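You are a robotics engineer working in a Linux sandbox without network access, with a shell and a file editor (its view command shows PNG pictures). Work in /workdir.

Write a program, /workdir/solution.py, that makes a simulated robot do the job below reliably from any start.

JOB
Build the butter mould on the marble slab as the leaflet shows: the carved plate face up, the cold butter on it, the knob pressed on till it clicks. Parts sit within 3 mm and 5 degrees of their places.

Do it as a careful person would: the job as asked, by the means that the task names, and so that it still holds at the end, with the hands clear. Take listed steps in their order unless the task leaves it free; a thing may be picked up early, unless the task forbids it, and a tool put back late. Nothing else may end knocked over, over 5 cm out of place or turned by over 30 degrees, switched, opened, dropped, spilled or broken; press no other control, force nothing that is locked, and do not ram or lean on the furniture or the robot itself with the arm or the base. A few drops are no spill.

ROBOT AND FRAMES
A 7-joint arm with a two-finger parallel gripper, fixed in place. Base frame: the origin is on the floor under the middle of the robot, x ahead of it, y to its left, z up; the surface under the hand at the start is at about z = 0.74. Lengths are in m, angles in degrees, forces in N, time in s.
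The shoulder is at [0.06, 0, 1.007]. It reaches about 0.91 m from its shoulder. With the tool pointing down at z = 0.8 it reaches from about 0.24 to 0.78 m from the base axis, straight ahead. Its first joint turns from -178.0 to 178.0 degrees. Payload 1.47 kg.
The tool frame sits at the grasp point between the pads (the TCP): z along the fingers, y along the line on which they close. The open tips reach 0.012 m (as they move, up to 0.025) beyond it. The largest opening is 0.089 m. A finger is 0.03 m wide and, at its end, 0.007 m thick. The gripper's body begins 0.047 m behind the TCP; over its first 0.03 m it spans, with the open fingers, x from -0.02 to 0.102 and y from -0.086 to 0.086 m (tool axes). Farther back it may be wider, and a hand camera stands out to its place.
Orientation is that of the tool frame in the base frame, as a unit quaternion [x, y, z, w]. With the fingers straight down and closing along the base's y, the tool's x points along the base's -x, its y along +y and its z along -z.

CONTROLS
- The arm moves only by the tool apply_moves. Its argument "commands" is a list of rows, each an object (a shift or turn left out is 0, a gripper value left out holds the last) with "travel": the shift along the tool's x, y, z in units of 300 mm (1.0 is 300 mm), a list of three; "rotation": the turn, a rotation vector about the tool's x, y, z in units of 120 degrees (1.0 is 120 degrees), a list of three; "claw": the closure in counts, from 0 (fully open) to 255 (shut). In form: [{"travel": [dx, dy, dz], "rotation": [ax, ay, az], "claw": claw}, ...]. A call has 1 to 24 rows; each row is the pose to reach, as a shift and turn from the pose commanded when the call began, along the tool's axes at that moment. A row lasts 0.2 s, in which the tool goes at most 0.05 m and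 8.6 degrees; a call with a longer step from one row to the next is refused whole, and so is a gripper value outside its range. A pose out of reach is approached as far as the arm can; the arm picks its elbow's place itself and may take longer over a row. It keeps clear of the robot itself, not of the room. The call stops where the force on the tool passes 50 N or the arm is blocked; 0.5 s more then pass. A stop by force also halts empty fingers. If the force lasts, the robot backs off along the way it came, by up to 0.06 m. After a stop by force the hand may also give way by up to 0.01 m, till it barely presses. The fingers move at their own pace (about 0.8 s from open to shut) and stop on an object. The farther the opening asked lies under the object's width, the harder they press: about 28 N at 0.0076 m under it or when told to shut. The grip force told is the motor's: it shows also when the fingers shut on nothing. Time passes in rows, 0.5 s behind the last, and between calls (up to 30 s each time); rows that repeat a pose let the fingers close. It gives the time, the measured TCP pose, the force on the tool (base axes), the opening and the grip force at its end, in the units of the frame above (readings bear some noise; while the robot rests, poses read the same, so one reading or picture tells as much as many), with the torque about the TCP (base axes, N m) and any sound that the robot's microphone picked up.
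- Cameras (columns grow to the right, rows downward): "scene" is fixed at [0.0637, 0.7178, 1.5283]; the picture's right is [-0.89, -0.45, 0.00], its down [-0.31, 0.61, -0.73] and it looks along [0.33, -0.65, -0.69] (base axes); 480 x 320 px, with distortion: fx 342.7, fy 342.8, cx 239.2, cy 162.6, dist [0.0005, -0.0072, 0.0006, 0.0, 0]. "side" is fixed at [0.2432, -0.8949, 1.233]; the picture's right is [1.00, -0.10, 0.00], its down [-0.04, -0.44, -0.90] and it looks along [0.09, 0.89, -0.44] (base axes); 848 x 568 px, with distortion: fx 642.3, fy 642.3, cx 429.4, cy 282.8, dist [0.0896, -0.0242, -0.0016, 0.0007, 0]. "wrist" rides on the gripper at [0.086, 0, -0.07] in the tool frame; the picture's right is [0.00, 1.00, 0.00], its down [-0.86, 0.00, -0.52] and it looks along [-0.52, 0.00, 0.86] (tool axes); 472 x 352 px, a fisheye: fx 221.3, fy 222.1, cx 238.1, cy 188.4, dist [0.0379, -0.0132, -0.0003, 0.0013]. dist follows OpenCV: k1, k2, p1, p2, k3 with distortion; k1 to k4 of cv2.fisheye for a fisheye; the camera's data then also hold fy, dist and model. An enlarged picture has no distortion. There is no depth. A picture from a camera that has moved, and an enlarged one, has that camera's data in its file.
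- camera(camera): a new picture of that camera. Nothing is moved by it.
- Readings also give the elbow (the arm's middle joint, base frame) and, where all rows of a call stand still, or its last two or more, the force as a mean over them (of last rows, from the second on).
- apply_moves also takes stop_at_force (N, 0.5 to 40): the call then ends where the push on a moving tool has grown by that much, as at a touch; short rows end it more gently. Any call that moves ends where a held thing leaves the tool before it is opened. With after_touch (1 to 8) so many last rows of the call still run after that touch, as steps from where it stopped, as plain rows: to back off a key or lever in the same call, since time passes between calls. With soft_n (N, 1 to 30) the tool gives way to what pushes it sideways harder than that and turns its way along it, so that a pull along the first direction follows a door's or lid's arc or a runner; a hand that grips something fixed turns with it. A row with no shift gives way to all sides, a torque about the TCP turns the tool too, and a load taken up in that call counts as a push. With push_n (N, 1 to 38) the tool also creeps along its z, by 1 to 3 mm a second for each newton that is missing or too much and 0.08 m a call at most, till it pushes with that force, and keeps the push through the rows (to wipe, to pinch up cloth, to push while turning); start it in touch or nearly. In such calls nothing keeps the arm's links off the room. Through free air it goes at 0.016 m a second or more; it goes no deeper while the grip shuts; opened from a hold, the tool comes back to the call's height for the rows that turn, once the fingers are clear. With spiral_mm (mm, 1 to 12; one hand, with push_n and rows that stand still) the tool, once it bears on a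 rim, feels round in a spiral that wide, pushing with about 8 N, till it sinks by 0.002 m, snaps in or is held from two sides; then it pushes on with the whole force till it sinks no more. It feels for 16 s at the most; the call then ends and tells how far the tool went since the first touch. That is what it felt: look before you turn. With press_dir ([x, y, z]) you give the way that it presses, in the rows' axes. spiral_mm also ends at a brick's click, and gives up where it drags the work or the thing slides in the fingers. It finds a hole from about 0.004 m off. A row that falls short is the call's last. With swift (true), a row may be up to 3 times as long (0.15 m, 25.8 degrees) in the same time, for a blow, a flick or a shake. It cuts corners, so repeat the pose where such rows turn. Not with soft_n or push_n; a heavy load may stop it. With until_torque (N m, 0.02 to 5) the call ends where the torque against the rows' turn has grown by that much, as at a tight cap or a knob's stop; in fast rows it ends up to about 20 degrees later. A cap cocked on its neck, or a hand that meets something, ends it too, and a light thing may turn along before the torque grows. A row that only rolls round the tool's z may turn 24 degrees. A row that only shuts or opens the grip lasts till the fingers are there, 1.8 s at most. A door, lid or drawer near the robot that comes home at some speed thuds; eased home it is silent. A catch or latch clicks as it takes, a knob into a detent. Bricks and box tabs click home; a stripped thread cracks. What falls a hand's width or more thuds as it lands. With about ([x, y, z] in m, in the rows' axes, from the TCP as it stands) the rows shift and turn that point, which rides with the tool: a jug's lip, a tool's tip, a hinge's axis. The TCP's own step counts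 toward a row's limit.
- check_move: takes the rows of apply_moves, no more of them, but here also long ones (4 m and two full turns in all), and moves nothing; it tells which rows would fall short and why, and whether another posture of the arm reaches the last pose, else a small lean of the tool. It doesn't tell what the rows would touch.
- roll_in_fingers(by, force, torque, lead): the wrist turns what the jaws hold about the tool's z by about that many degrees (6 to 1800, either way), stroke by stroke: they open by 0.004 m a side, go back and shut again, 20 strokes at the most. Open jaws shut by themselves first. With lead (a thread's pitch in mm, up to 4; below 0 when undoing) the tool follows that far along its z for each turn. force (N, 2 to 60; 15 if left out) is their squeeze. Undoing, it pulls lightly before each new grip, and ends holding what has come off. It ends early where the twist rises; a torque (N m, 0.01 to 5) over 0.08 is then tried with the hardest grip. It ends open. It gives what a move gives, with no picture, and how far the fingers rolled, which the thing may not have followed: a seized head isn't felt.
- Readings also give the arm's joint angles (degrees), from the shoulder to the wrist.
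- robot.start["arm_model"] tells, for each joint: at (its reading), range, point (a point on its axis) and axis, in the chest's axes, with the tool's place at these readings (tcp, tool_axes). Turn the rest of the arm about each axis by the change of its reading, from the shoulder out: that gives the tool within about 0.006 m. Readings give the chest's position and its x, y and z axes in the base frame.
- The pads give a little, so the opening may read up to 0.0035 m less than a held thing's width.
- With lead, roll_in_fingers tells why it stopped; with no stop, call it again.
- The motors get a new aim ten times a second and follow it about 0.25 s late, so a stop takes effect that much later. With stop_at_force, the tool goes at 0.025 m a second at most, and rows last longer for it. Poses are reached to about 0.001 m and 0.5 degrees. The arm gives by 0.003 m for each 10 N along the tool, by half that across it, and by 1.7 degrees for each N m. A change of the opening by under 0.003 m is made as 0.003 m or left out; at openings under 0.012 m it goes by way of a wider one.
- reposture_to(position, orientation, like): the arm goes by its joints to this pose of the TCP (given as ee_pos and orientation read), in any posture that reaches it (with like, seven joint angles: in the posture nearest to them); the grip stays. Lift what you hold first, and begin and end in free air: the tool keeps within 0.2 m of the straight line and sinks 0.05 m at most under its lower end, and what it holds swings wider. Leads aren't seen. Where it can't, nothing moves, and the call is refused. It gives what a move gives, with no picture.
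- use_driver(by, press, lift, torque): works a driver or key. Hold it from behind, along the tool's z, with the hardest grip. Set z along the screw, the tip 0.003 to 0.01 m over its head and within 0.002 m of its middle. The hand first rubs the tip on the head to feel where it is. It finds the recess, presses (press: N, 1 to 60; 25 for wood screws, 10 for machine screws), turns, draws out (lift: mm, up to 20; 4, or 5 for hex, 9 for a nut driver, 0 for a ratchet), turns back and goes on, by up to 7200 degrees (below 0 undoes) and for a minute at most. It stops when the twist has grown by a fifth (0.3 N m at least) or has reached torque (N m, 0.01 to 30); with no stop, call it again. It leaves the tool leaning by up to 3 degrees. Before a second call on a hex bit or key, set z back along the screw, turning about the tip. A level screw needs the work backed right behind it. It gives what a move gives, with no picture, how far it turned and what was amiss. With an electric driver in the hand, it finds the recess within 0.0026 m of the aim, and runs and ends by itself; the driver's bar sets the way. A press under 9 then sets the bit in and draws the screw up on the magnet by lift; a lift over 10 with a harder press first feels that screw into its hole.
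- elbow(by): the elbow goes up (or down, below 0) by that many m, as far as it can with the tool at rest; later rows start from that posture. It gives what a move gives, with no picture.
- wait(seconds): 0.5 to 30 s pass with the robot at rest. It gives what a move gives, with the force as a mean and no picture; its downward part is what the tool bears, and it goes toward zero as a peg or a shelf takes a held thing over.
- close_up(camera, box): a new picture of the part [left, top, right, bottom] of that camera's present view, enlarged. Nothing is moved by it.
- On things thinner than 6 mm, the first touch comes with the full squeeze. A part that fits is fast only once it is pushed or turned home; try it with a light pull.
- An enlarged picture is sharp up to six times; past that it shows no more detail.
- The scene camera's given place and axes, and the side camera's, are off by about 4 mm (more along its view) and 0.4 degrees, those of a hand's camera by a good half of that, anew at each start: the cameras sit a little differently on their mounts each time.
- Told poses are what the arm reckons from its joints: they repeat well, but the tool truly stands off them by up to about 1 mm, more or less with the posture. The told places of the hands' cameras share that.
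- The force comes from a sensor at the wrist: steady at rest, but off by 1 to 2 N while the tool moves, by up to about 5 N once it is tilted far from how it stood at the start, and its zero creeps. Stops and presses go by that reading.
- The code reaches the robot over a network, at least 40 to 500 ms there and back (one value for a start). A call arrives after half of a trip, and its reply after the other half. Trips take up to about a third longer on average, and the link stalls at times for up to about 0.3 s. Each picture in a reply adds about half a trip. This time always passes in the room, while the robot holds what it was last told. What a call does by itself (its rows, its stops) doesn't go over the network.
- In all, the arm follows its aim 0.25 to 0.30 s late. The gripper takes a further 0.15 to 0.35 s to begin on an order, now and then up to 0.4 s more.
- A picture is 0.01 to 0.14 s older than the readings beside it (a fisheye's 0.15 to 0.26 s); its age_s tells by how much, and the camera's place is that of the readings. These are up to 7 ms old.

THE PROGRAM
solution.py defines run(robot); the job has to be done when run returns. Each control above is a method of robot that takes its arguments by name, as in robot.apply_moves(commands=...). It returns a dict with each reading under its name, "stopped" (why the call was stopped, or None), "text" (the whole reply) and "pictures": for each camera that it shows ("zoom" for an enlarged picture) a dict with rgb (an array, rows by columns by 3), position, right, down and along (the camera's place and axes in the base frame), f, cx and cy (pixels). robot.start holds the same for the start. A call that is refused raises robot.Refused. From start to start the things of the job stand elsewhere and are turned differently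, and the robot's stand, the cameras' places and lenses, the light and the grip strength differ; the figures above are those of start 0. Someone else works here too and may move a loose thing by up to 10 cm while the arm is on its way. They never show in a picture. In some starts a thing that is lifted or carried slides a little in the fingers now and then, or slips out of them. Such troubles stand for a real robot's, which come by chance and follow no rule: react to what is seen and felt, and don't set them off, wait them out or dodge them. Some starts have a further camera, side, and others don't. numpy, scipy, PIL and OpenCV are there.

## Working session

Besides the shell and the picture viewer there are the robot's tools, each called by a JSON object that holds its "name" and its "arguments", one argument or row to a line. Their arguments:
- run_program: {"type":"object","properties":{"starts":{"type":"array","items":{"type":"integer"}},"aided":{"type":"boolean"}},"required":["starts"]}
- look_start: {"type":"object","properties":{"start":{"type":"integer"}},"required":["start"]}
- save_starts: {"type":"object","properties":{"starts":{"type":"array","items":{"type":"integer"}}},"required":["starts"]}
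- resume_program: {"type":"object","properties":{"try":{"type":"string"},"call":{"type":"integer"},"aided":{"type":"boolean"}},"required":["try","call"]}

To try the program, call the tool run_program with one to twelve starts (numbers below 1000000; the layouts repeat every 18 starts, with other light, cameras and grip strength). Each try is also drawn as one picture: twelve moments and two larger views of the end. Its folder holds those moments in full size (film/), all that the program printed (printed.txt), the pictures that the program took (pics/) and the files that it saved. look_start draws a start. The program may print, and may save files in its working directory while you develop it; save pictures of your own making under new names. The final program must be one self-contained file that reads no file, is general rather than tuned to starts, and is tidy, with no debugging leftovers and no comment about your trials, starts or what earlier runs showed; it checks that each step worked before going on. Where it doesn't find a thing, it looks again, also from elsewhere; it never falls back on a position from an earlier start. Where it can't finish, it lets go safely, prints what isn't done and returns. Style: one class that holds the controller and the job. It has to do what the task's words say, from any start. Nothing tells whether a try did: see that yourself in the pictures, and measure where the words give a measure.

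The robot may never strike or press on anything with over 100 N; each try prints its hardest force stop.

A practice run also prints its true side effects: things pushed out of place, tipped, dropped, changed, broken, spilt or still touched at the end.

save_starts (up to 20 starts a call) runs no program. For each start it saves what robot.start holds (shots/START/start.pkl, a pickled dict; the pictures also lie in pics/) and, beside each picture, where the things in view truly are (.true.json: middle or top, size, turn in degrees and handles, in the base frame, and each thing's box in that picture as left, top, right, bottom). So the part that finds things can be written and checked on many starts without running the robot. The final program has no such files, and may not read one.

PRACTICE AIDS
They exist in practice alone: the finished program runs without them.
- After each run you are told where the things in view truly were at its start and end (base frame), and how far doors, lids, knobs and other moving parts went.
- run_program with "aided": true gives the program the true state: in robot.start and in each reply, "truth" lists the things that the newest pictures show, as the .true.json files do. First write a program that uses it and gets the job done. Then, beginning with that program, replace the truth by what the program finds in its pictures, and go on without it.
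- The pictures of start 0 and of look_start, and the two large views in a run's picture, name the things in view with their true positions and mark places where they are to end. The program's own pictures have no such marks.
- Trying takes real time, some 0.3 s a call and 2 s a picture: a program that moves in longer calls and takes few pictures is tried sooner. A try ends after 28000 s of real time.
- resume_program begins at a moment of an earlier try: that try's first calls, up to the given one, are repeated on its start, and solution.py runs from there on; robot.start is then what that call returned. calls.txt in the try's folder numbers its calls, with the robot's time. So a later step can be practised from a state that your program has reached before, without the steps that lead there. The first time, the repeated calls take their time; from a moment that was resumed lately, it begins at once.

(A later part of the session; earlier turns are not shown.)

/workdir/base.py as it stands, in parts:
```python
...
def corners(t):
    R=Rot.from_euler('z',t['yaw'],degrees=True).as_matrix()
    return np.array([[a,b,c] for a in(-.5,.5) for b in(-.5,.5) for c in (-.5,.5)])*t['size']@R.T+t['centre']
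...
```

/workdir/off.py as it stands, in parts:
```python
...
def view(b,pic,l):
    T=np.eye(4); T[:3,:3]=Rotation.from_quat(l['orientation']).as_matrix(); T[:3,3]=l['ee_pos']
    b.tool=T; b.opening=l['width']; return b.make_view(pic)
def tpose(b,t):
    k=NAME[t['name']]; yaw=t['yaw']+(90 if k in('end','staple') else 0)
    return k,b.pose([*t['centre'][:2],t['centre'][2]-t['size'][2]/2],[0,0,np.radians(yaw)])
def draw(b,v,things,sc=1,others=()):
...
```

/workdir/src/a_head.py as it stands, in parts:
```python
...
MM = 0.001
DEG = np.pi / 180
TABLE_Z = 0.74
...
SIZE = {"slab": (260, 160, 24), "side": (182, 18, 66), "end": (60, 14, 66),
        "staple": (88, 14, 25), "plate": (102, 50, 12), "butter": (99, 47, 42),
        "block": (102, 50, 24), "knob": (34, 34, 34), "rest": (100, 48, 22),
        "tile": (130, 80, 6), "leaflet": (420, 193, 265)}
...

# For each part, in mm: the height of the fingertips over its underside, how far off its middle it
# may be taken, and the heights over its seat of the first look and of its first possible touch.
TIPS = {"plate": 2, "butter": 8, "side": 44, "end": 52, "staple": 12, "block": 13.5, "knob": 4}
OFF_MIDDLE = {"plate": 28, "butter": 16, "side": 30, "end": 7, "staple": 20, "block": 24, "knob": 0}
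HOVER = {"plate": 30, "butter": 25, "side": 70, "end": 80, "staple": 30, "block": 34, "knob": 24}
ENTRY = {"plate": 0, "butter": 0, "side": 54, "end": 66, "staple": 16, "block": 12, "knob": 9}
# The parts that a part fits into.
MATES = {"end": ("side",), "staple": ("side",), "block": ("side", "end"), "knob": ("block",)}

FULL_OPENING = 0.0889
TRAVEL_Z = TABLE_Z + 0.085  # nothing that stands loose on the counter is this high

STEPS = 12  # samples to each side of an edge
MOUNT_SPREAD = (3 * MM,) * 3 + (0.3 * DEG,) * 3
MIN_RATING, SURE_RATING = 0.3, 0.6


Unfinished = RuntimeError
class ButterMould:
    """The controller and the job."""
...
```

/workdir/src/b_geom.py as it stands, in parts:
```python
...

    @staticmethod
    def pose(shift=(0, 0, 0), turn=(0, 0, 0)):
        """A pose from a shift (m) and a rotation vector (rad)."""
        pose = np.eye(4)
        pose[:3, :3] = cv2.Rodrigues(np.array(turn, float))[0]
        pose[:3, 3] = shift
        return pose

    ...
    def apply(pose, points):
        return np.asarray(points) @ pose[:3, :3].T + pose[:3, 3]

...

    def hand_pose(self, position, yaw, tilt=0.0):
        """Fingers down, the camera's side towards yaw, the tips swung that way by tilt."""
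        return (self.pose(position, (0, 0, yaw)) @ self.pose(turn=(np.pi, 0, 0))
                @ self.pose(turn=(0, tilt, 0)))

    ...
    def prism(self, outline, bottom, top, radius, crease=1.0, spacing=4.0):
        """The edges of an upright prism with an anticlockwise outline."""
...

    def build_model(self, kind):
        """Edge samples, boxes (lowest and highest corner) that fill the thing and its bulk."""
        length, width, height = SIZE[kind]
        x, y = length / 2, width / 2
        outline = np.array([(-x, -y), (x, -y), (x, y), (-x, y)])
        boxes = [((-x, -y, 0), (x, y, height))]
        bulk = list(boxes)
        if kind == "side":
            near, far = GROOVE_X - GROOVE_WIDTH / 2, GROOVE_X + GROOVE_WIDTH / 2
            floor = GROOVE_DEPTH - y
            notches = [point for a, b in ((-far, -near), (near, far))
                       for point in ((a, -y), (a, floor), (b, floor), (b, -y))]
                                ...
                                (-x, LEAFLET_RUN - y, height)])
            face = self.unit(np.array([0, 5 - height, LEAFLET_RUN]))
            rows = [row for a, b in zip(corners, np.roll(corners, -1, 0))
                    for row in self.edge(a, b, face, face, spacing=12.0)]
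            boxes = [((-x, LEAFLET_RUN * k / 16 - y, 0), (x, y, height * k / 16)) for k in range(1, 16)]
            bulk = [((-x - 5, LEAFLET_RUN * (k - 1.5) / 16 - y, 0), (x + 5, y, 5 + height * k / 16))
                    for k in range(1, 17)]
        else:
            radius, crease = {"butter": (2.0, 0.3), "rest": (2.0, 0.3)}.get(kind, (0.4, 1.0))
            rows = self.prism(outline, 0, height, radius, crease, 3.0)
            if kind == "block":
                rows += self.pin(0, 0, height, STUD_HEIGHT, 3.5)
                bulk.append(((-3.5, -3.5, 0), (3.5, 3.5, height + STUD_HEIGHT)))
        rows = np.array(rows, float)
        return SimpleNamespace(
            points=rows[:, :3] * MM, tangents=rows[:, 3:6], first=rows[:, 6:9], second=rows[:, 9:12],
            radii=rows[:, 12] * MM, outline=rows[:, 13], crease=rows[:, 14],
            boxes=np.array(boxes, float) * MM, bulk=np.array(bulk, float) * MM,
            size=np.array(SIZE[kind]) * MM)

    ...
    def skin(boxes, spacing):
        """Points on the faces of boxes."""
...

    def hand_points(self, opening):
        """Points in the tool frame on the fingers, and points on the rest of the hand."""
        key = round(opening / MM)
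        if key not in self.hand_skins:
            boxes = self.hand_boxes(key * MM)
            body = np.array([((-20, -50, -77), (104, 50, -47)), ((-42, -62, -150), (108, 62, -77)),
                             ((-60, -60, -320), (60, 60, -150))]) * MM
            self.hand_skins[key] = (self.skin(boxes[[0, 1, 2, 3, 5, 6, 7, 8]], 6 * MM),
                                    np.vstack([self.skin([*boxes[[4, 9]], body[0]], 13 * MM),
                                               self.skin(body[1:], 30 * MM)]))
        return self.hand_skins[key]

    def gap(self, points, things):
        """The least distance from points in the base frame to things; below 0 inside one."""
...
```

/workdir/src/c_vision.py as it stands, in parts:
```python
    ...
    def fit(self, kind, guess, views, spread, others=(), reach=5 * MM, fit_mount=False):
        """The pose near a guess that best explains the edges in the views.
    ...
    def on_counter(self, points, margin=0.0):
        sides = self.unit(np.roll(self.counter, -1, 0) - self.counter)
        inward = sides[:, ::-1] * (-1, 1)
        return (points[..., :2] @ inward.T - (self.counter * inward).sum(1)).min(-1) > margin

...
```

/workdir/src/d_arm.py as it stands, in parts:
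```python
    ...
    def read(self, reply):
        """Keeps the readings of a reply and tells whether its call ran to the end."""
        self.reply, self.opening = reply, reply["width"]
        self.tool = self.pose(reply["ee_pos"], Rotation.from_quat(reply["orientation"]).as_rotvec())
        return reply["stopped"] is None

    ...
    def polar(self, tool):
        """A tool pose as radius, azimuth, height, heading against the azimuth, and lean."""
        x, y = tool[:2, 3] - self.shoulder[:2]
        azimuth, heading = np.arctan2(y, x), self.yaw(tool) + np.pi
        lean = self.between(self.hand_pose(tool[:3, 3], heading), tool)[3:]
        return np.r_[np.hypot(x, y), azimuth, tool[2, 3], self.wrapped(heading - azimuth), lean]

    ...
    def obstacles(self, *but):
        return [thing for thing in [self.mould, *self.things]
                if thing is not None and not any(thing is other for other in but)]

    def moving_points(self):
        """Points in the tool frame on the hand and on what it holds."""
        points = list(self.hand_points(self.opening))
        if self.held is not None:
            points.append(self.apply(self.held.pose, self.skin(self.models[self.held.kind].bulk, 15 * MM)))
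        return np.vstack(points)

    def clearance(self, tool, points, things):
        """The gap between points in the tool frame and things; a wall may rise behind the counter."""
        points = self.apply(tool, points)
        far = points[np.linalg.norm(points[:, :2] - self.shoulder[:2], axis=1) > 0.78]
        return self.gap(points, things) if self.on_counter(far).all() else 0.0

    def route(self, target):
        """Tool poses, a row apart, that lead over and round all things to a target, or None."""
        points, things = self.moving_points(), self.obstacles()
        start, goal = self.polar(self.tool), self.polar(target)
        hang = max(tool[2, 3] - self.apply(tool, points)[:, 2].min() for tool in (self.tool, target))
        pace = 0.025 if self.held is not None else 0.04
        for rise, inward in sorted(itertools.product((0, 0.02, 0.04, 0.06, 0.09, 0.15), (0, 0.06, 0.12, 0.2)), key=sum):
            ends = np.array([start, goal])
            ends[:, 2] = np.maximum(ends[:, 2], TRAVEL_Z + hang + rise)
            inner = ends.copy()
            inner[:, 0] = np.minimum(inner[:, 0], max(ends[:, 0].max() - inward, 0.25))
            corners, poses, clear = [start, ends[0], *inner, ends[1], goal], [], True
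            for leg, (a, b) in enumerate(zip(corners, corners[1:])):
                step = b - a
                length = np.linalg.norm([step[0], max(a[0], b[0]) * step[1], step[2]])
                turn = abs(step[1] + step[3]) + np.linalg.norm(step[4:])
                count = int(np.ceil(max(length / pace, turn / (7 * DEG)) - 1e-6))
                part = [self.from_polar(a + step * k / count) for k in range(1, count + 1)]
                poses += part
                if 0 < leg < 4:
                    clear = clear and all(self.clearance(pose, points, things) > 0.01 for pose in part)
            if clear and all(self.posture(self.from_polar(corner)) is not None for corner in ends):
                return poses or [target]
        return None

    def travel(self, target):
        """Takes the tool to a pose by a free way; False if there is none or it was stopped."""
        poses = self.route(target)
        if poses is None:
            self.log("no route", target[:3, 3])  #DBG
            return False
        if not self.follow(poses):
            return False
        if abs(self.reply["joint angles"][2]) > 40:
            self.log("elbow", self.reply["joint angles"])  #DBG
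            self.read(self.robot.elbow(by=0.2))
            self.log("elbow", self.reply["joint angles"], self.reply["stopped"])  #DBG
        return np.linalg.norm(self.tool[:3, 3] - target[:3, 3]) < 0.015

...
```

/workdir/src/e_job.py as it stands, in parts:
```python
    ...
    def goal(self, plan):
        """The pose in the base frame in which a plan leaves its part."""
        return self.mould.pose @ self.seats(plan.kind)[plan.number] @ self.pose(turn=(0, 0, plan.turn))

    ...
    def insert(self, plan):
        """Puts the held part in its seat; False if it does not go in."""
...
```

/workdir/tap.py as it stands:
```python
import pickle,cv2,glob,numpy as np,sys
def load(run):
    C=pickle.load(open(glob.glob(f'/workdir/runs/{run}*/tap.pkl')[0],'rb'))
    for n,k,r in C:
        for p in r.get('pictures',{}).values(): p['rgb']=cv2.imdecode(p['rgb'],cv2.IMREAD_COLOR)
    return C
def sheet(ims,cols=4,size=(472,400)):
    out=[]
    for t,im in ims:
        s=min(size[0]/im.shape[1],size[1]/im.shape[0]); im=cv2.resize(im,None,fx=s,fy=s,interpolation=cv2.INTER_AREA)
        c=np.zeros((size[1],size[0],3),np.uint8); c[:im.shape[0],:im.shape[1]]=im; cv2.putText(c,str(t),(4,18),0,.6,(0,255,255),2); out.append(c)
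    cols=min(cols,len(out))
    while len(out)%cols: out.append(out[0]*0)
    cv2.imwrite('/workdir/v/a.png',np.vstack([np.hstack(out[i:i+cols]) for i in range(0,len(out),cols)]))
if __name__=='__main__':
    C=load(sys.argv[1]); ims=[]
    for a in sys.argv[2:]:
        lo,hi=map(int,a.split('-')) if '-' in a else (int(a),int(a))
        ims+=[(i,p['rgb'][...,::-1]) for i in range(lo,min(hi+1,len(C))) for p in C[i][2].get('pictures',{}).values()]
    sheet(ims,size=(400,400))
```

```bash
cd /workdir && for s in 2 54 55 58 59 60; do echo; echo "== $s"; cat runs/018_start$s/log.txt; done
```

```text
== 2
st st si si kn en en bl pl st st si si kn en en bl pl st st si si kn en en bl pl 
== 54
st st side   t=65 F=11 | out [ 36.  16. -49.] tilt 65 STOP in row 9: the held thi h=40 -> [-18.  69. -11.] tilt 78 dyaw -9.0
si kn en block  t=164 F=11 | out [ 1. -1. -3.] tilt 0
pl st st side   t=270 F=0 | up [-1.  1. -9.] tilt 0 | out [ 24.  18. -32.] tilt 0 | back [-19. -16.   1.] tilt 0 | d1 [-3. -4. 38.] tilt 0
kn en block  t=348 F=10 | d1 [ 0.  1. -3.] tilt 0
pl st st si kn en bl pl 
== 55
st st si si kn en en bl pl st side   t=290 F=11 | up [ -1.  -1. -40.] tilt 0 STOP in row 6: the held thi h=40 -> [0. 0. 0.] tilt 0 dyaw 0.0
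si kn en en bl pl st si si kn en en bl pl 
== 58
st st si si kn en en bl pl staple t=274 F=9 | out [ 0. -0. -3.] tilt 0
st si si kn en en bl pl st st side   t=581 F=11 | back [ -6.  -3. -39.] tilt 0 STOP in row 7: the held thi h=39 -> [-6. 11.  0.] tilt 0 dyaw 0.0
si kn en en bl pl 
== 59
st si si kn en end    t=164 F=12 | up [ -0.   0. -23.] tilt 1 | d1 [-1.  0. 17.] tilt 0
bl pl st si si kn en en bl plate  t=468 F=11 | up [  2.  -1. -39.] tilt 0 STOP in row 5: the held thi h=39 -> [-1.  2.  0.] tilt 0 dyaw 0.0
st side   t=528 F=14 | back [  2.   1. -40.] tilt 0 STOP in row 9: the held thi h=40 -> [0. 2. 0.] tilt 0 dyaw 0.0
si kn en en bl pl 
== 60
st st si si kn en en block  t=204 F=9 | d1 [  1.   3. -10.] tilt 0
pl st st si si kn en en bl pl st st si si kn en en bl pl 
```

```bash
cd /workdir && cat > t9.py <<'E'
from off import *
import tap,sys,re
def last(C,i):
    while 'ee_pos' not in C[i][2]: i-=1
    return C[i][2]
def mount(run,b):
    m=re.search(r'calibrated \d+ \[(.*?)\]',open(glob.glob(f'/workdir/runs/{run}*/log.txt')[0]).read())
    v=np.array(m.group(1).split(),float)*np.repeat([MM,DEG],3); b.mount_fix=b.pose(v[:3],v[3:])
def V(b,C,i): return view(b,list(C[i][2]['pictures'].values())[0],last(C,i))
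if __name__=='__main__':
    ims=[]
    for run,groups in (('015_start56',[(60,),(62,),(68,69),(71,72),(79,80)]),('015_start57',[(70,),(72,),(79,80),(82,83),(94,95)])):
        C=tap.load(run); b=ButterMould(SimpleNamespace(start=C[0][2])); mount(run,b); V(b,C,4)
        for g in groups:
            vs=[V(b,C,i) for i in g]; t=[t for t in C[g[0]][2]['truth'] if 'cold' in t['name']][0]; k,P=tpose(b,t); line=f"{run} {g} {t['tilt']} w={b.opening:.4f}"
            for size in ((99,47,42),(99,46,42),(99,45,42),(98,46,42)):
                SIZE['butter']=size; b.models['butter']=b.build_model('butter')
                f=b.fit('butter',P,vs,(5,5,5,5,5,5),(),6*MM); f=b.fit('butter',f.pose,vs,(5,5,5,5,5,5),(),2*MM)
                c=b.apply(f.pose,(0,0,.021))-t['centre']; line+=f" | {f.support:.2f} {(b.tool[:3,:3].T@c*1000).round(1)}"
                if size==(99,47,42) and run.endswith('56'): ims.append((g,draw(b,vs[-1],[f])))
            print(line)
    tap.sheet(ims,cols=3,size=(500,560))
E
OMP_NUM_THREADS=1 python3 t9.py
```

```text
Traceback (most recent call last):
  File "/workdir/t9.py", line 13, in <module>
    C=tap.load(run); b=ButterMould(SimpleNamespace(start=C[0][2])); mount(run,b); V(b,C,4)
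                                                                                  ~^^^^^^^
  File "/workdir/t9.py", line 9, in V
    def V(b,C,i): return view(b,list(C[i][2]['pictures'].values())[0],last(C,i))
                                ~~~~~~~~~~~~~~~~~~~~~~~~~~~~~~~~~~^^^
IndexError: list index out of range
```

View /workdir/v/a.png

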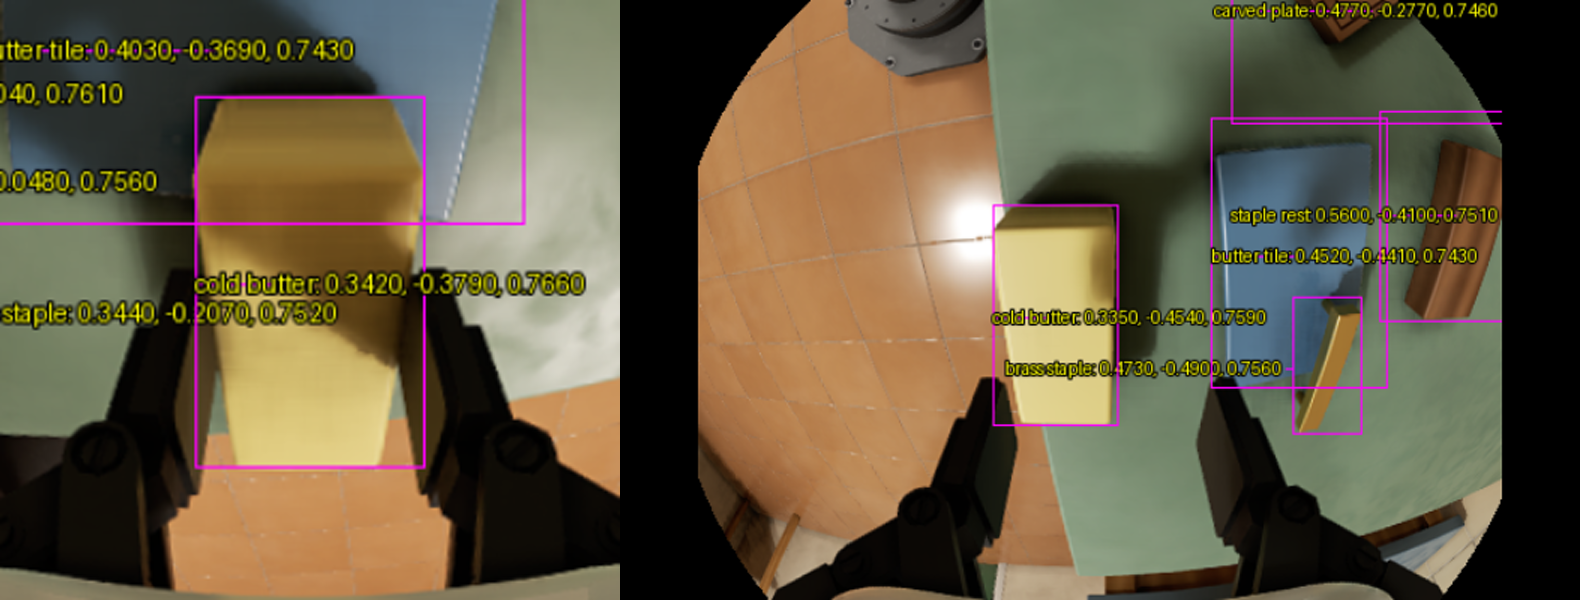

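```bash
cd /workdir && sed -i 's/; V(b,C,4)/; V(b,C,next(i for i in range(1,20) if C[i][0]=="camera"))/' t9.py && OMP_NUM_THREADS=1 python3 t9.py
```

```text
015_start56 (60,) 6 w=0.0653 | 0.92 [-0.8  0.5  1. ] | 0.77 [ 0.3  0.6 -1.2] | 0.82 [ 0.4  0.9 -5.2] | 0.87 [ 0.5  0.7 -1.5]
015_start56 (62,) 6 w=0.0653 | 0.93 [-0.6  0.5  0.9] | 0.80 [ 0.3  0.2 -0.8] | 0.84 [ 0.8  0.5 -3.7] | 0.90 [ 0.8  0.5 -1. ]
015_start56 (68, 69) 0 w=0.0449 | 0.80 [-3.5 -0.9  6.3] | 0.83 [-2.8 -0.7  4.5] | 0.83 [-2.  -0.6  2.4] | 0.81 [-2.2 -0.5  4.2]
015_start56 (71, 72) 2 w=0.0449 | 0.78 [-3.1 -0.7  6.3] | 0.82 [-2.5 -1.1  4.7] | 0.82 [-1.7 -1.   2.4] | 0.81 [-1.9 -0.9  4.4]
015_start56 (79, 80) 0 w=0.0547 | 0.93 [-2.1 -0.7  1.5] | 0.90 [-1.4 -0.9 -0.1] | 0.87 [-0.3 -1.1 -1.8] | 0.91 [-0.8 -0.8 -0.7]
015_start57 (70,) 0 w=0.0652 | 0.92 [-1.6  0.9  0.8] | 0.81 [-0.9  1.  -2.3] | 0.79 [ 0.7  1.6 -2.9] | 0.87 [-0.2  1.1 -1.6]
015_start57 (72,) 0 w=0.0652 | 0.92 [-1.6  1.   1. ] | 0.86 [-0.6  1.1 -0.6] | 0.82 [ 0.4  1.4 -1.9] | 0.90 [-0.4  1.  -0.9]
015_start57 (79, 80) 0 w=0.0452 | 0.76 [-2.7 -0.1  5.7] | 0.78 [-2.1 -0.4  4. ] | 0.81 [-1.3 -1.   2. ] | 0.78 [-1.6 -0.4  4. ]
015_start57 (82, 83) 1 w=0.0452 | 0.78 [-3.3 -0.9  5.5] | 0.80 [-2.6 -0.9  3.6] | 0.82 [-1.9 -0.8  1.7] | 0.82 [-2.1 -0.8  3.6]
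015_start57 (94, 95) 0 w=0.0552 | 0.93 [-1.6 -0.5  1.3] | 0.89 [-0.7 -0.7 -0.3] | 0.87 [ 0.2 -0.9 -2. ] | 0.93 [-0.7 -0.4 -0.7]
```

```bash
cd /workdir && cat > t10.py <<'E'
from t9 import *
import itertools
D=[]
for run,groups in (('015_start56',[(60,),(62,),(79,80),(68,69),(71,72)]),('015_start57',[(70,),(72,),(94,95),(79,80),(82,83)])):
    C=tap.load(run); b=ButterMould(SimpleNamespace(start=C[0][2])); mount(run,b); V(b,C,next(i for i in range(1,20) if C[i][0]=="camera"))
    for n,g in enumerate(groups):
        vs=[V(b,C,i) for i in g]; t=[t for t in C[g[0]][2]['truth'] if 'cold' in t['name']][0]; k,P=tpose(b,t)
        P=b.fit('butter',P,vs,(5,5,5,5,5,5),(),6*MM).pose
        D.append((n>2,b,vs,t,P,b.tool))
def model(b,size,r):
    SIZE['butter']=size; m=b.build_model('butter'); x,y=size[0]/2,size[1]/2
    rows=np.array(b.prism(np.array([(-x,-y),(x,-y),(x,y),(-x,y)]),0,size[2],r,.3,3.)); m.points=rows[:,:3]*MM; m.tangents=rows[:,3:6]; m.first=rows[:,6:9]; m.second=rows[:,9:12]; m.radii=rows[:,12]*MM; m.outline=rows[:,13]; m.crease=rows[:,14]
    b.models['butter']=m
for held,opts in ((False,[((99,47,42),r) for r in (1.5,2,2.5,3,3.5,4)]+[((98.4,46.4,42),2),((98.4,46.4,41.5),2)]),(True,[((l,w,h),r) for r in (2,3) for w in (43.5,44.2,45) for l,h in((99,42),(100.5,42.7),(102,43.3))])):
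    for size,r in opts:
        E=[]
        for h,b,vs,t,P,tool in D:
            if h!=held: continue
            model(b,size,r); f=b.fit('butter',P,vs,(5,5,5,5,5,5),(),6*MM); f=b.fit('butter',f.pose,vs,(5,5,5,5,5,5),(),2*MM)
            E.append([f.support,*(tool[:3,:3].T@(b.apply(f.pose,(0,0,.021))-t['centre'])*1000)])
        print(held,size,r,np.mean(E,0).round(2),np.std(E,0).round(2))
E
OMP_NUM_THREADS=1 python3 t10.py
```

```text
False (99, 47, 42) 1.5 [ 0.92 -1.63  0.29  1.56] [0.01 0.51 0.67 0.24]
False (99, 47, 42) 2 [ 0.92 -1.39  0.32  1.08] [0.01 0.52 0.65 0.25]
False (99, 47, 42) 2.5 [ 0.93 -1.12  0.34  0.59] [0.01 0.54 0.62 0.25]
False (99, 47, 42) 3 [ 0.93 -0.85  0.34  0.11] [0.01 0.55 0.63 0.26]
False (99, 47, 42) 3.5 [ 0.92 -0.6   0.35 -0.38] [0.01 0.58 0.62 0.27]
False (99, 47, 42) 4 [ 0.92 -0.46  0.36 -0.82] [0.01 0.55 0.67 0.26]
False (98.4, 46.4, 42) 2 [ 0.92 -0.73  0.36 -0.19] [0.01 0.56 0.64 0.32]
False (98.4, 46.4, 41.5) 2 [ 0.92 -0.67  0.34 -0.71] [0.01 0.55 0.66 0.3 ]
True (99, 43.5, 42) 2 [ 0.86 -0.6  -1.03 -0.82] [0.   0.26 0.13 0.23]
True (100.5, 43.5, 42.7) 2 [ 0.86 -1.43 -1.05 -0.43] [0.   0.25 0.07 0.19]
True (102, 43.5, 43.3) 2 [ 0.86 -2.28 -1.05  0.  ] [0.   0.24 0.12 0.17]
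True (99, 44.2, 42) 2 [ 0.83 -1.15 -0.85  0.67] [0.01 0.24 0.12 0.3 ]
True (100.5, 44.2, 42.7) 2 [ 0.85 -1.96 -0.97  0.86] [0.   0.26 0.13 0.28]
True (102, 44.2, 43.3) 2 [ 0.86 -2.79 -1.    1.17] [0.   0.25 0.09 0.25]
True (99, 45, 42) 2 [ 0.82 -1.74 -0.8   2.21] [0.01 0.24 0.19 0.31]
True (100.5, 45, 42.7) 2 [ 0.83 -2.58 -0.88  2.48] [0.01 0.25 0.15 0.29]
True (102, 45, 43.3) 2 [ 0.84 -3.42 -0.9   2.78] [0.   0.24 0.13 0.29]
True (99, 43.5, 42) 3 [ 0.86  0.11 -1.06 -1.84] [0.01 0.26 0.08 0.23]
True (100.5, 43.5, 42.7) 3 [ 0.86 -0.72 -1.04 -1.44] [0.   0.25 0.12 0.2 ]
True (102, 43.5, 43.3) 3 [ 0.86 -1.55 -1.08 -0.9 ] [0.01 0.25 0.19 0.25]
True (99, 44.2, 42) 3 [ 0.85 -0.42 -0.92 -0.51] [0.   0.26 0.09 0.28]
True (100.5, 44.2, 42.7) 3 [ 0.85 -1.26 -1.06 -0.16] [0.01 0.26 0.1  0.27]
True (102, 44.2, 43.3) 3 [ 0.86 -2.09 -1.03  0.2 ] [0.   0.24 0.1  0.22]
True (99, 45, 42) 3 [ 0.83 -1.05 -0.78  1.19] [0.01 0.23 0.18 0.32]
True (100.5, 45, 42.7) 3 [ 0.84 -1.87 -0.94  1.43] [0.   0.25 0.1  0.29]
True (102, 45, 43.3) 3 [ 0.85 -2.71 -0.96  1.71] [0.   0.25 0.1  0.28]
```

```bash
cd /workdir && mkdir -p old && cp -r src old/src1 && python3 - <<'E'
import re
def sub(f,a,b,n=1):
    s=open(f).read(); assert a in s,(f,a); open(f,'w').write(s.replace(a,b,n))
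h='src/a_head.py'
s=open(h).read()
i=s.index('# For each part, in mm: the height of the fingertips'); j=s.index('STEPS = 12')
s=s[:i]+'''# For each part, in mm: the height of the fingertips over its underside, how far off its middle it
# may be taken, the height over its seat at which it enters, and how far aside it may be left.
TIPS = {"plate": 2, "butter": 20, "side": 47, "end": 47, "staple": 12, "block": 13.5, "knob": 12}
OFF_MIDDLE = {"plate": 28, "butter": 16, "side": 30, "end": 7, "staple": 20, "block": 24, "knob": 0}
ENTRY = {"plate": 0, "butter": 0, "side": 18, "end": 66, "staple": 16, "block": 12, "knob": 9}
LEEWAY = {"plate": 0.8, "butter": 1.6, "side": 2.0, "end": 2.2, "staple": 2.2, "block": 2.4, "knob": 2.0}
# The parts that a part fits into.
MATES = {"end": ("side",), "staple": ("side",), "block": ("side", "end"), "knob": ("block",)}

FULL_OPENING = 0.0889
# How far under a part's width the fingers are asked to close, in mm.
LIGHT_GRIP, FIRM_GRIP, BUTTER_GRIP = 3.5, 9.0, 4.2
TALLEST = 0.07  # of the things that stand loose on the counter
PART_ROOM, HAND_ROOM = 0.027, 0.014  # kept free under a carried part and under the hand
CELL, CELLS = 0.004, 640  # the map of heights, centred on the base

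'''+s[j:]
open(h,'w').write(s)
g='src/b_geom.py'
sub(g,'''    def build_model(self, kind):
        """Edge samples, boxes (lowest and highest corner) that fill the thing and its bulk."""
        length, width, height = SIZE[kind]
''','''    def build_model(self, kind, squash=0.0):
        """Edge samples, boxes (lowest and highest corner) that fill the thing, and its bulk."""
        length, width, height = size = np.subtract(SIZE[kind], squash)
''')
sub(g,'size=np.array(SIZE[kind]) * MM)','size=size * MM)')
sub(g,'"butter": (2.0, 0.3)','"butter": (3.0, 0.3)')
sub(g,'''    def hand_points(self, opening):''','''    def corners(self, thing):
        """The corners of the boxes of a thing's bulk, in the base frame."""
        return self.apply(thing.pose, [list(itertools.product(*box.T)) for box in self.models[thing.kind].bulk])

    def hand_points(self, opening):''')
sub(g,'''    def hand_pose(self, position''','''    @staticmethod
    def thing(kind, pose):
        return SimpleNamespace(kind=kind, pose=pose)

    def hand_pose(self, position''')

d='src/d_arm.py'
s=open(d).read()
i=s.index('    def moving_points(self):'); j=s.index('    def travel(self, target):')
s=s[:i]+'''    def clearance(self, tool, points, things):
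        """The gap between points in the tool frame and things; a wall may rise behind the counter."""
        points = self.apply(tool, points)
        far = points[np.linalg.norm(points[:, :2] - self.shoulder[:2], axis=1) > WALL_DISTANCE]
        return self.gap(points, things) if self.on_counter(far).all() else 0.0

    @staticmethod
    def cells(points):
        return np.clip(np.asarray(points)[..., :2] / CELL + CELLS / 2, 0, CELLS - 1).astype(np.int32)

    def relief(self, things):
        """A map of how high things stand over the counter, by row y and column x."""
        heights = np.ones((CELLS, CELLS), np.float32)
        cv2.circle(heights, self.cells(self.shoulder).tolist(), int(WALL_DISTANCE / CELL), 0, -1)
        cv2.fillConvexPoly(heights, self.cells(self.counter), 0)
        boxes = [box for thing in things for box in self.corners(thing)]
        for box in sorted(boxes, key=lambda box: box[:, 2].max()):
            cv2.fillConvexPoly(heights, cv2.convexHull(self.cells(box)), box[:, 2].max() - TABLE_Z)
        return heights

    def ways(self, start, goal):
        """Costs and polar poses of ways between two polar poses, each as low as the things allow."""
        heights = cv2.dilate(self.relief(self.obstacles()), cv2.getStructuringElement(cv2.MORPH_ELLIPSE, (7, 7)))
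        fingers, body = self.hand_points(self.opening)
        points = np.vstack([fingers[::3], body])
        room = np.full(len(points), HAND_ROOM)
        if self.held is None:
            heights = np.maximum(heights, TALLEST)
        else:
            load = self.apply(self.held.pose, self.skin(self.models[self.held.kind].bulk, 15 * MM))
            points, room = np.vstack([points, load]), np.r_[room, np.full(len(load), PART_ROOM)]
        span = self.lengths(np.array([start, goal]))[-1]
        share = np.linspace(0, 1, 12 + int(span / 0.012))[:, None]
        line = start + share * (goal - start)
        upright = self.hand_pose((0, 0, 0), 0)
        leaning = np.array([self.apply(upright @ self.pose(turn=polar[4:]), points) for polar in line])
        flat, needed = leaning[..., 0] + 1j * leaning[..., 1], TABLE_Z + room - leaning[..., 2]
        ways = []
        for number, bend in enumerate(self.trials[:40 if self.held is None else 160]):
            way, size = line.copy(), min(0.4 * span + 0.02, 0.2) * (0.4, 1.0)[number % 2]
            way[:, :2] += (bend[:2] * np.sin(np.pi * share) + 0.4 * bend[2:4] * np.sin(2 * np.pi * share)) * (size, 2 * size)
            way[:, 3:4] += bend[4] * np.sin(np.pi * share) * (goal[3] - start[3]) / 3
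            places = complex(*self.shoulder[:2]) + way[:, :1] * np.exp(1j * way[:, 1:2])
            swept = places + flat * np.exp(1j * (way[:, 1:2] + way[:, 3:4]))
            columns, rows = self.cells([swept.real.ravel(), swept.imag.ravel()] @ np.eye(1))
            least = (heights[rows, columns].reshape(needed.shape) + needed).max(1)
            ways.append((way, least))
        return ways

'''+s[j:]
open(d,'w').write(s)
E
python3 - <<'E'
import sys; sys.path.insert(0,'/workdir')
import tap
C=tap.load('015_start56')
for i,(n,k,r) in enumerate(C):
    if n=='close_up' and i<70: p=r['pictures']['zoom']; print(k['box'],p['rgb'].shape,round(p['f']))
print(C[0][2]['arm_model']['range'])
E
```

```text
[111, 57, 360, 273] (472, 472, 3) 332
[131, 43, 364, 278] (472, 472, 3) 348
[111, 57, 360, 273] (472, 472, 3) 332
[131, 43, 364, 279] (472, 472, 3) 348
[192, 96, 284, 233] (472, 472, 3) 725
[176, 122, 303, 288] (472, 472, 3) 585
[167, 113, 310, 308] (472, 472, 3) 483
[168, 129, 311, 307] (472, 472, 3) 530
[181, 113, 296, 270] (472, 472, 3) 629
[181, 96, 276, 248] (472, 472, 3) 648
[183, 113, 295, 283] (472, 472, 3) 576
[162, 119, 315, 334] (472, 472, 3) 420
[[-175.0, 175.0], [-116.0, 118.0], [-175.0, 175.0], [-3.0, 181.0], [-175.0, 175.0], [-95.0, 178.0], [-175.0, 175.0]]
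```

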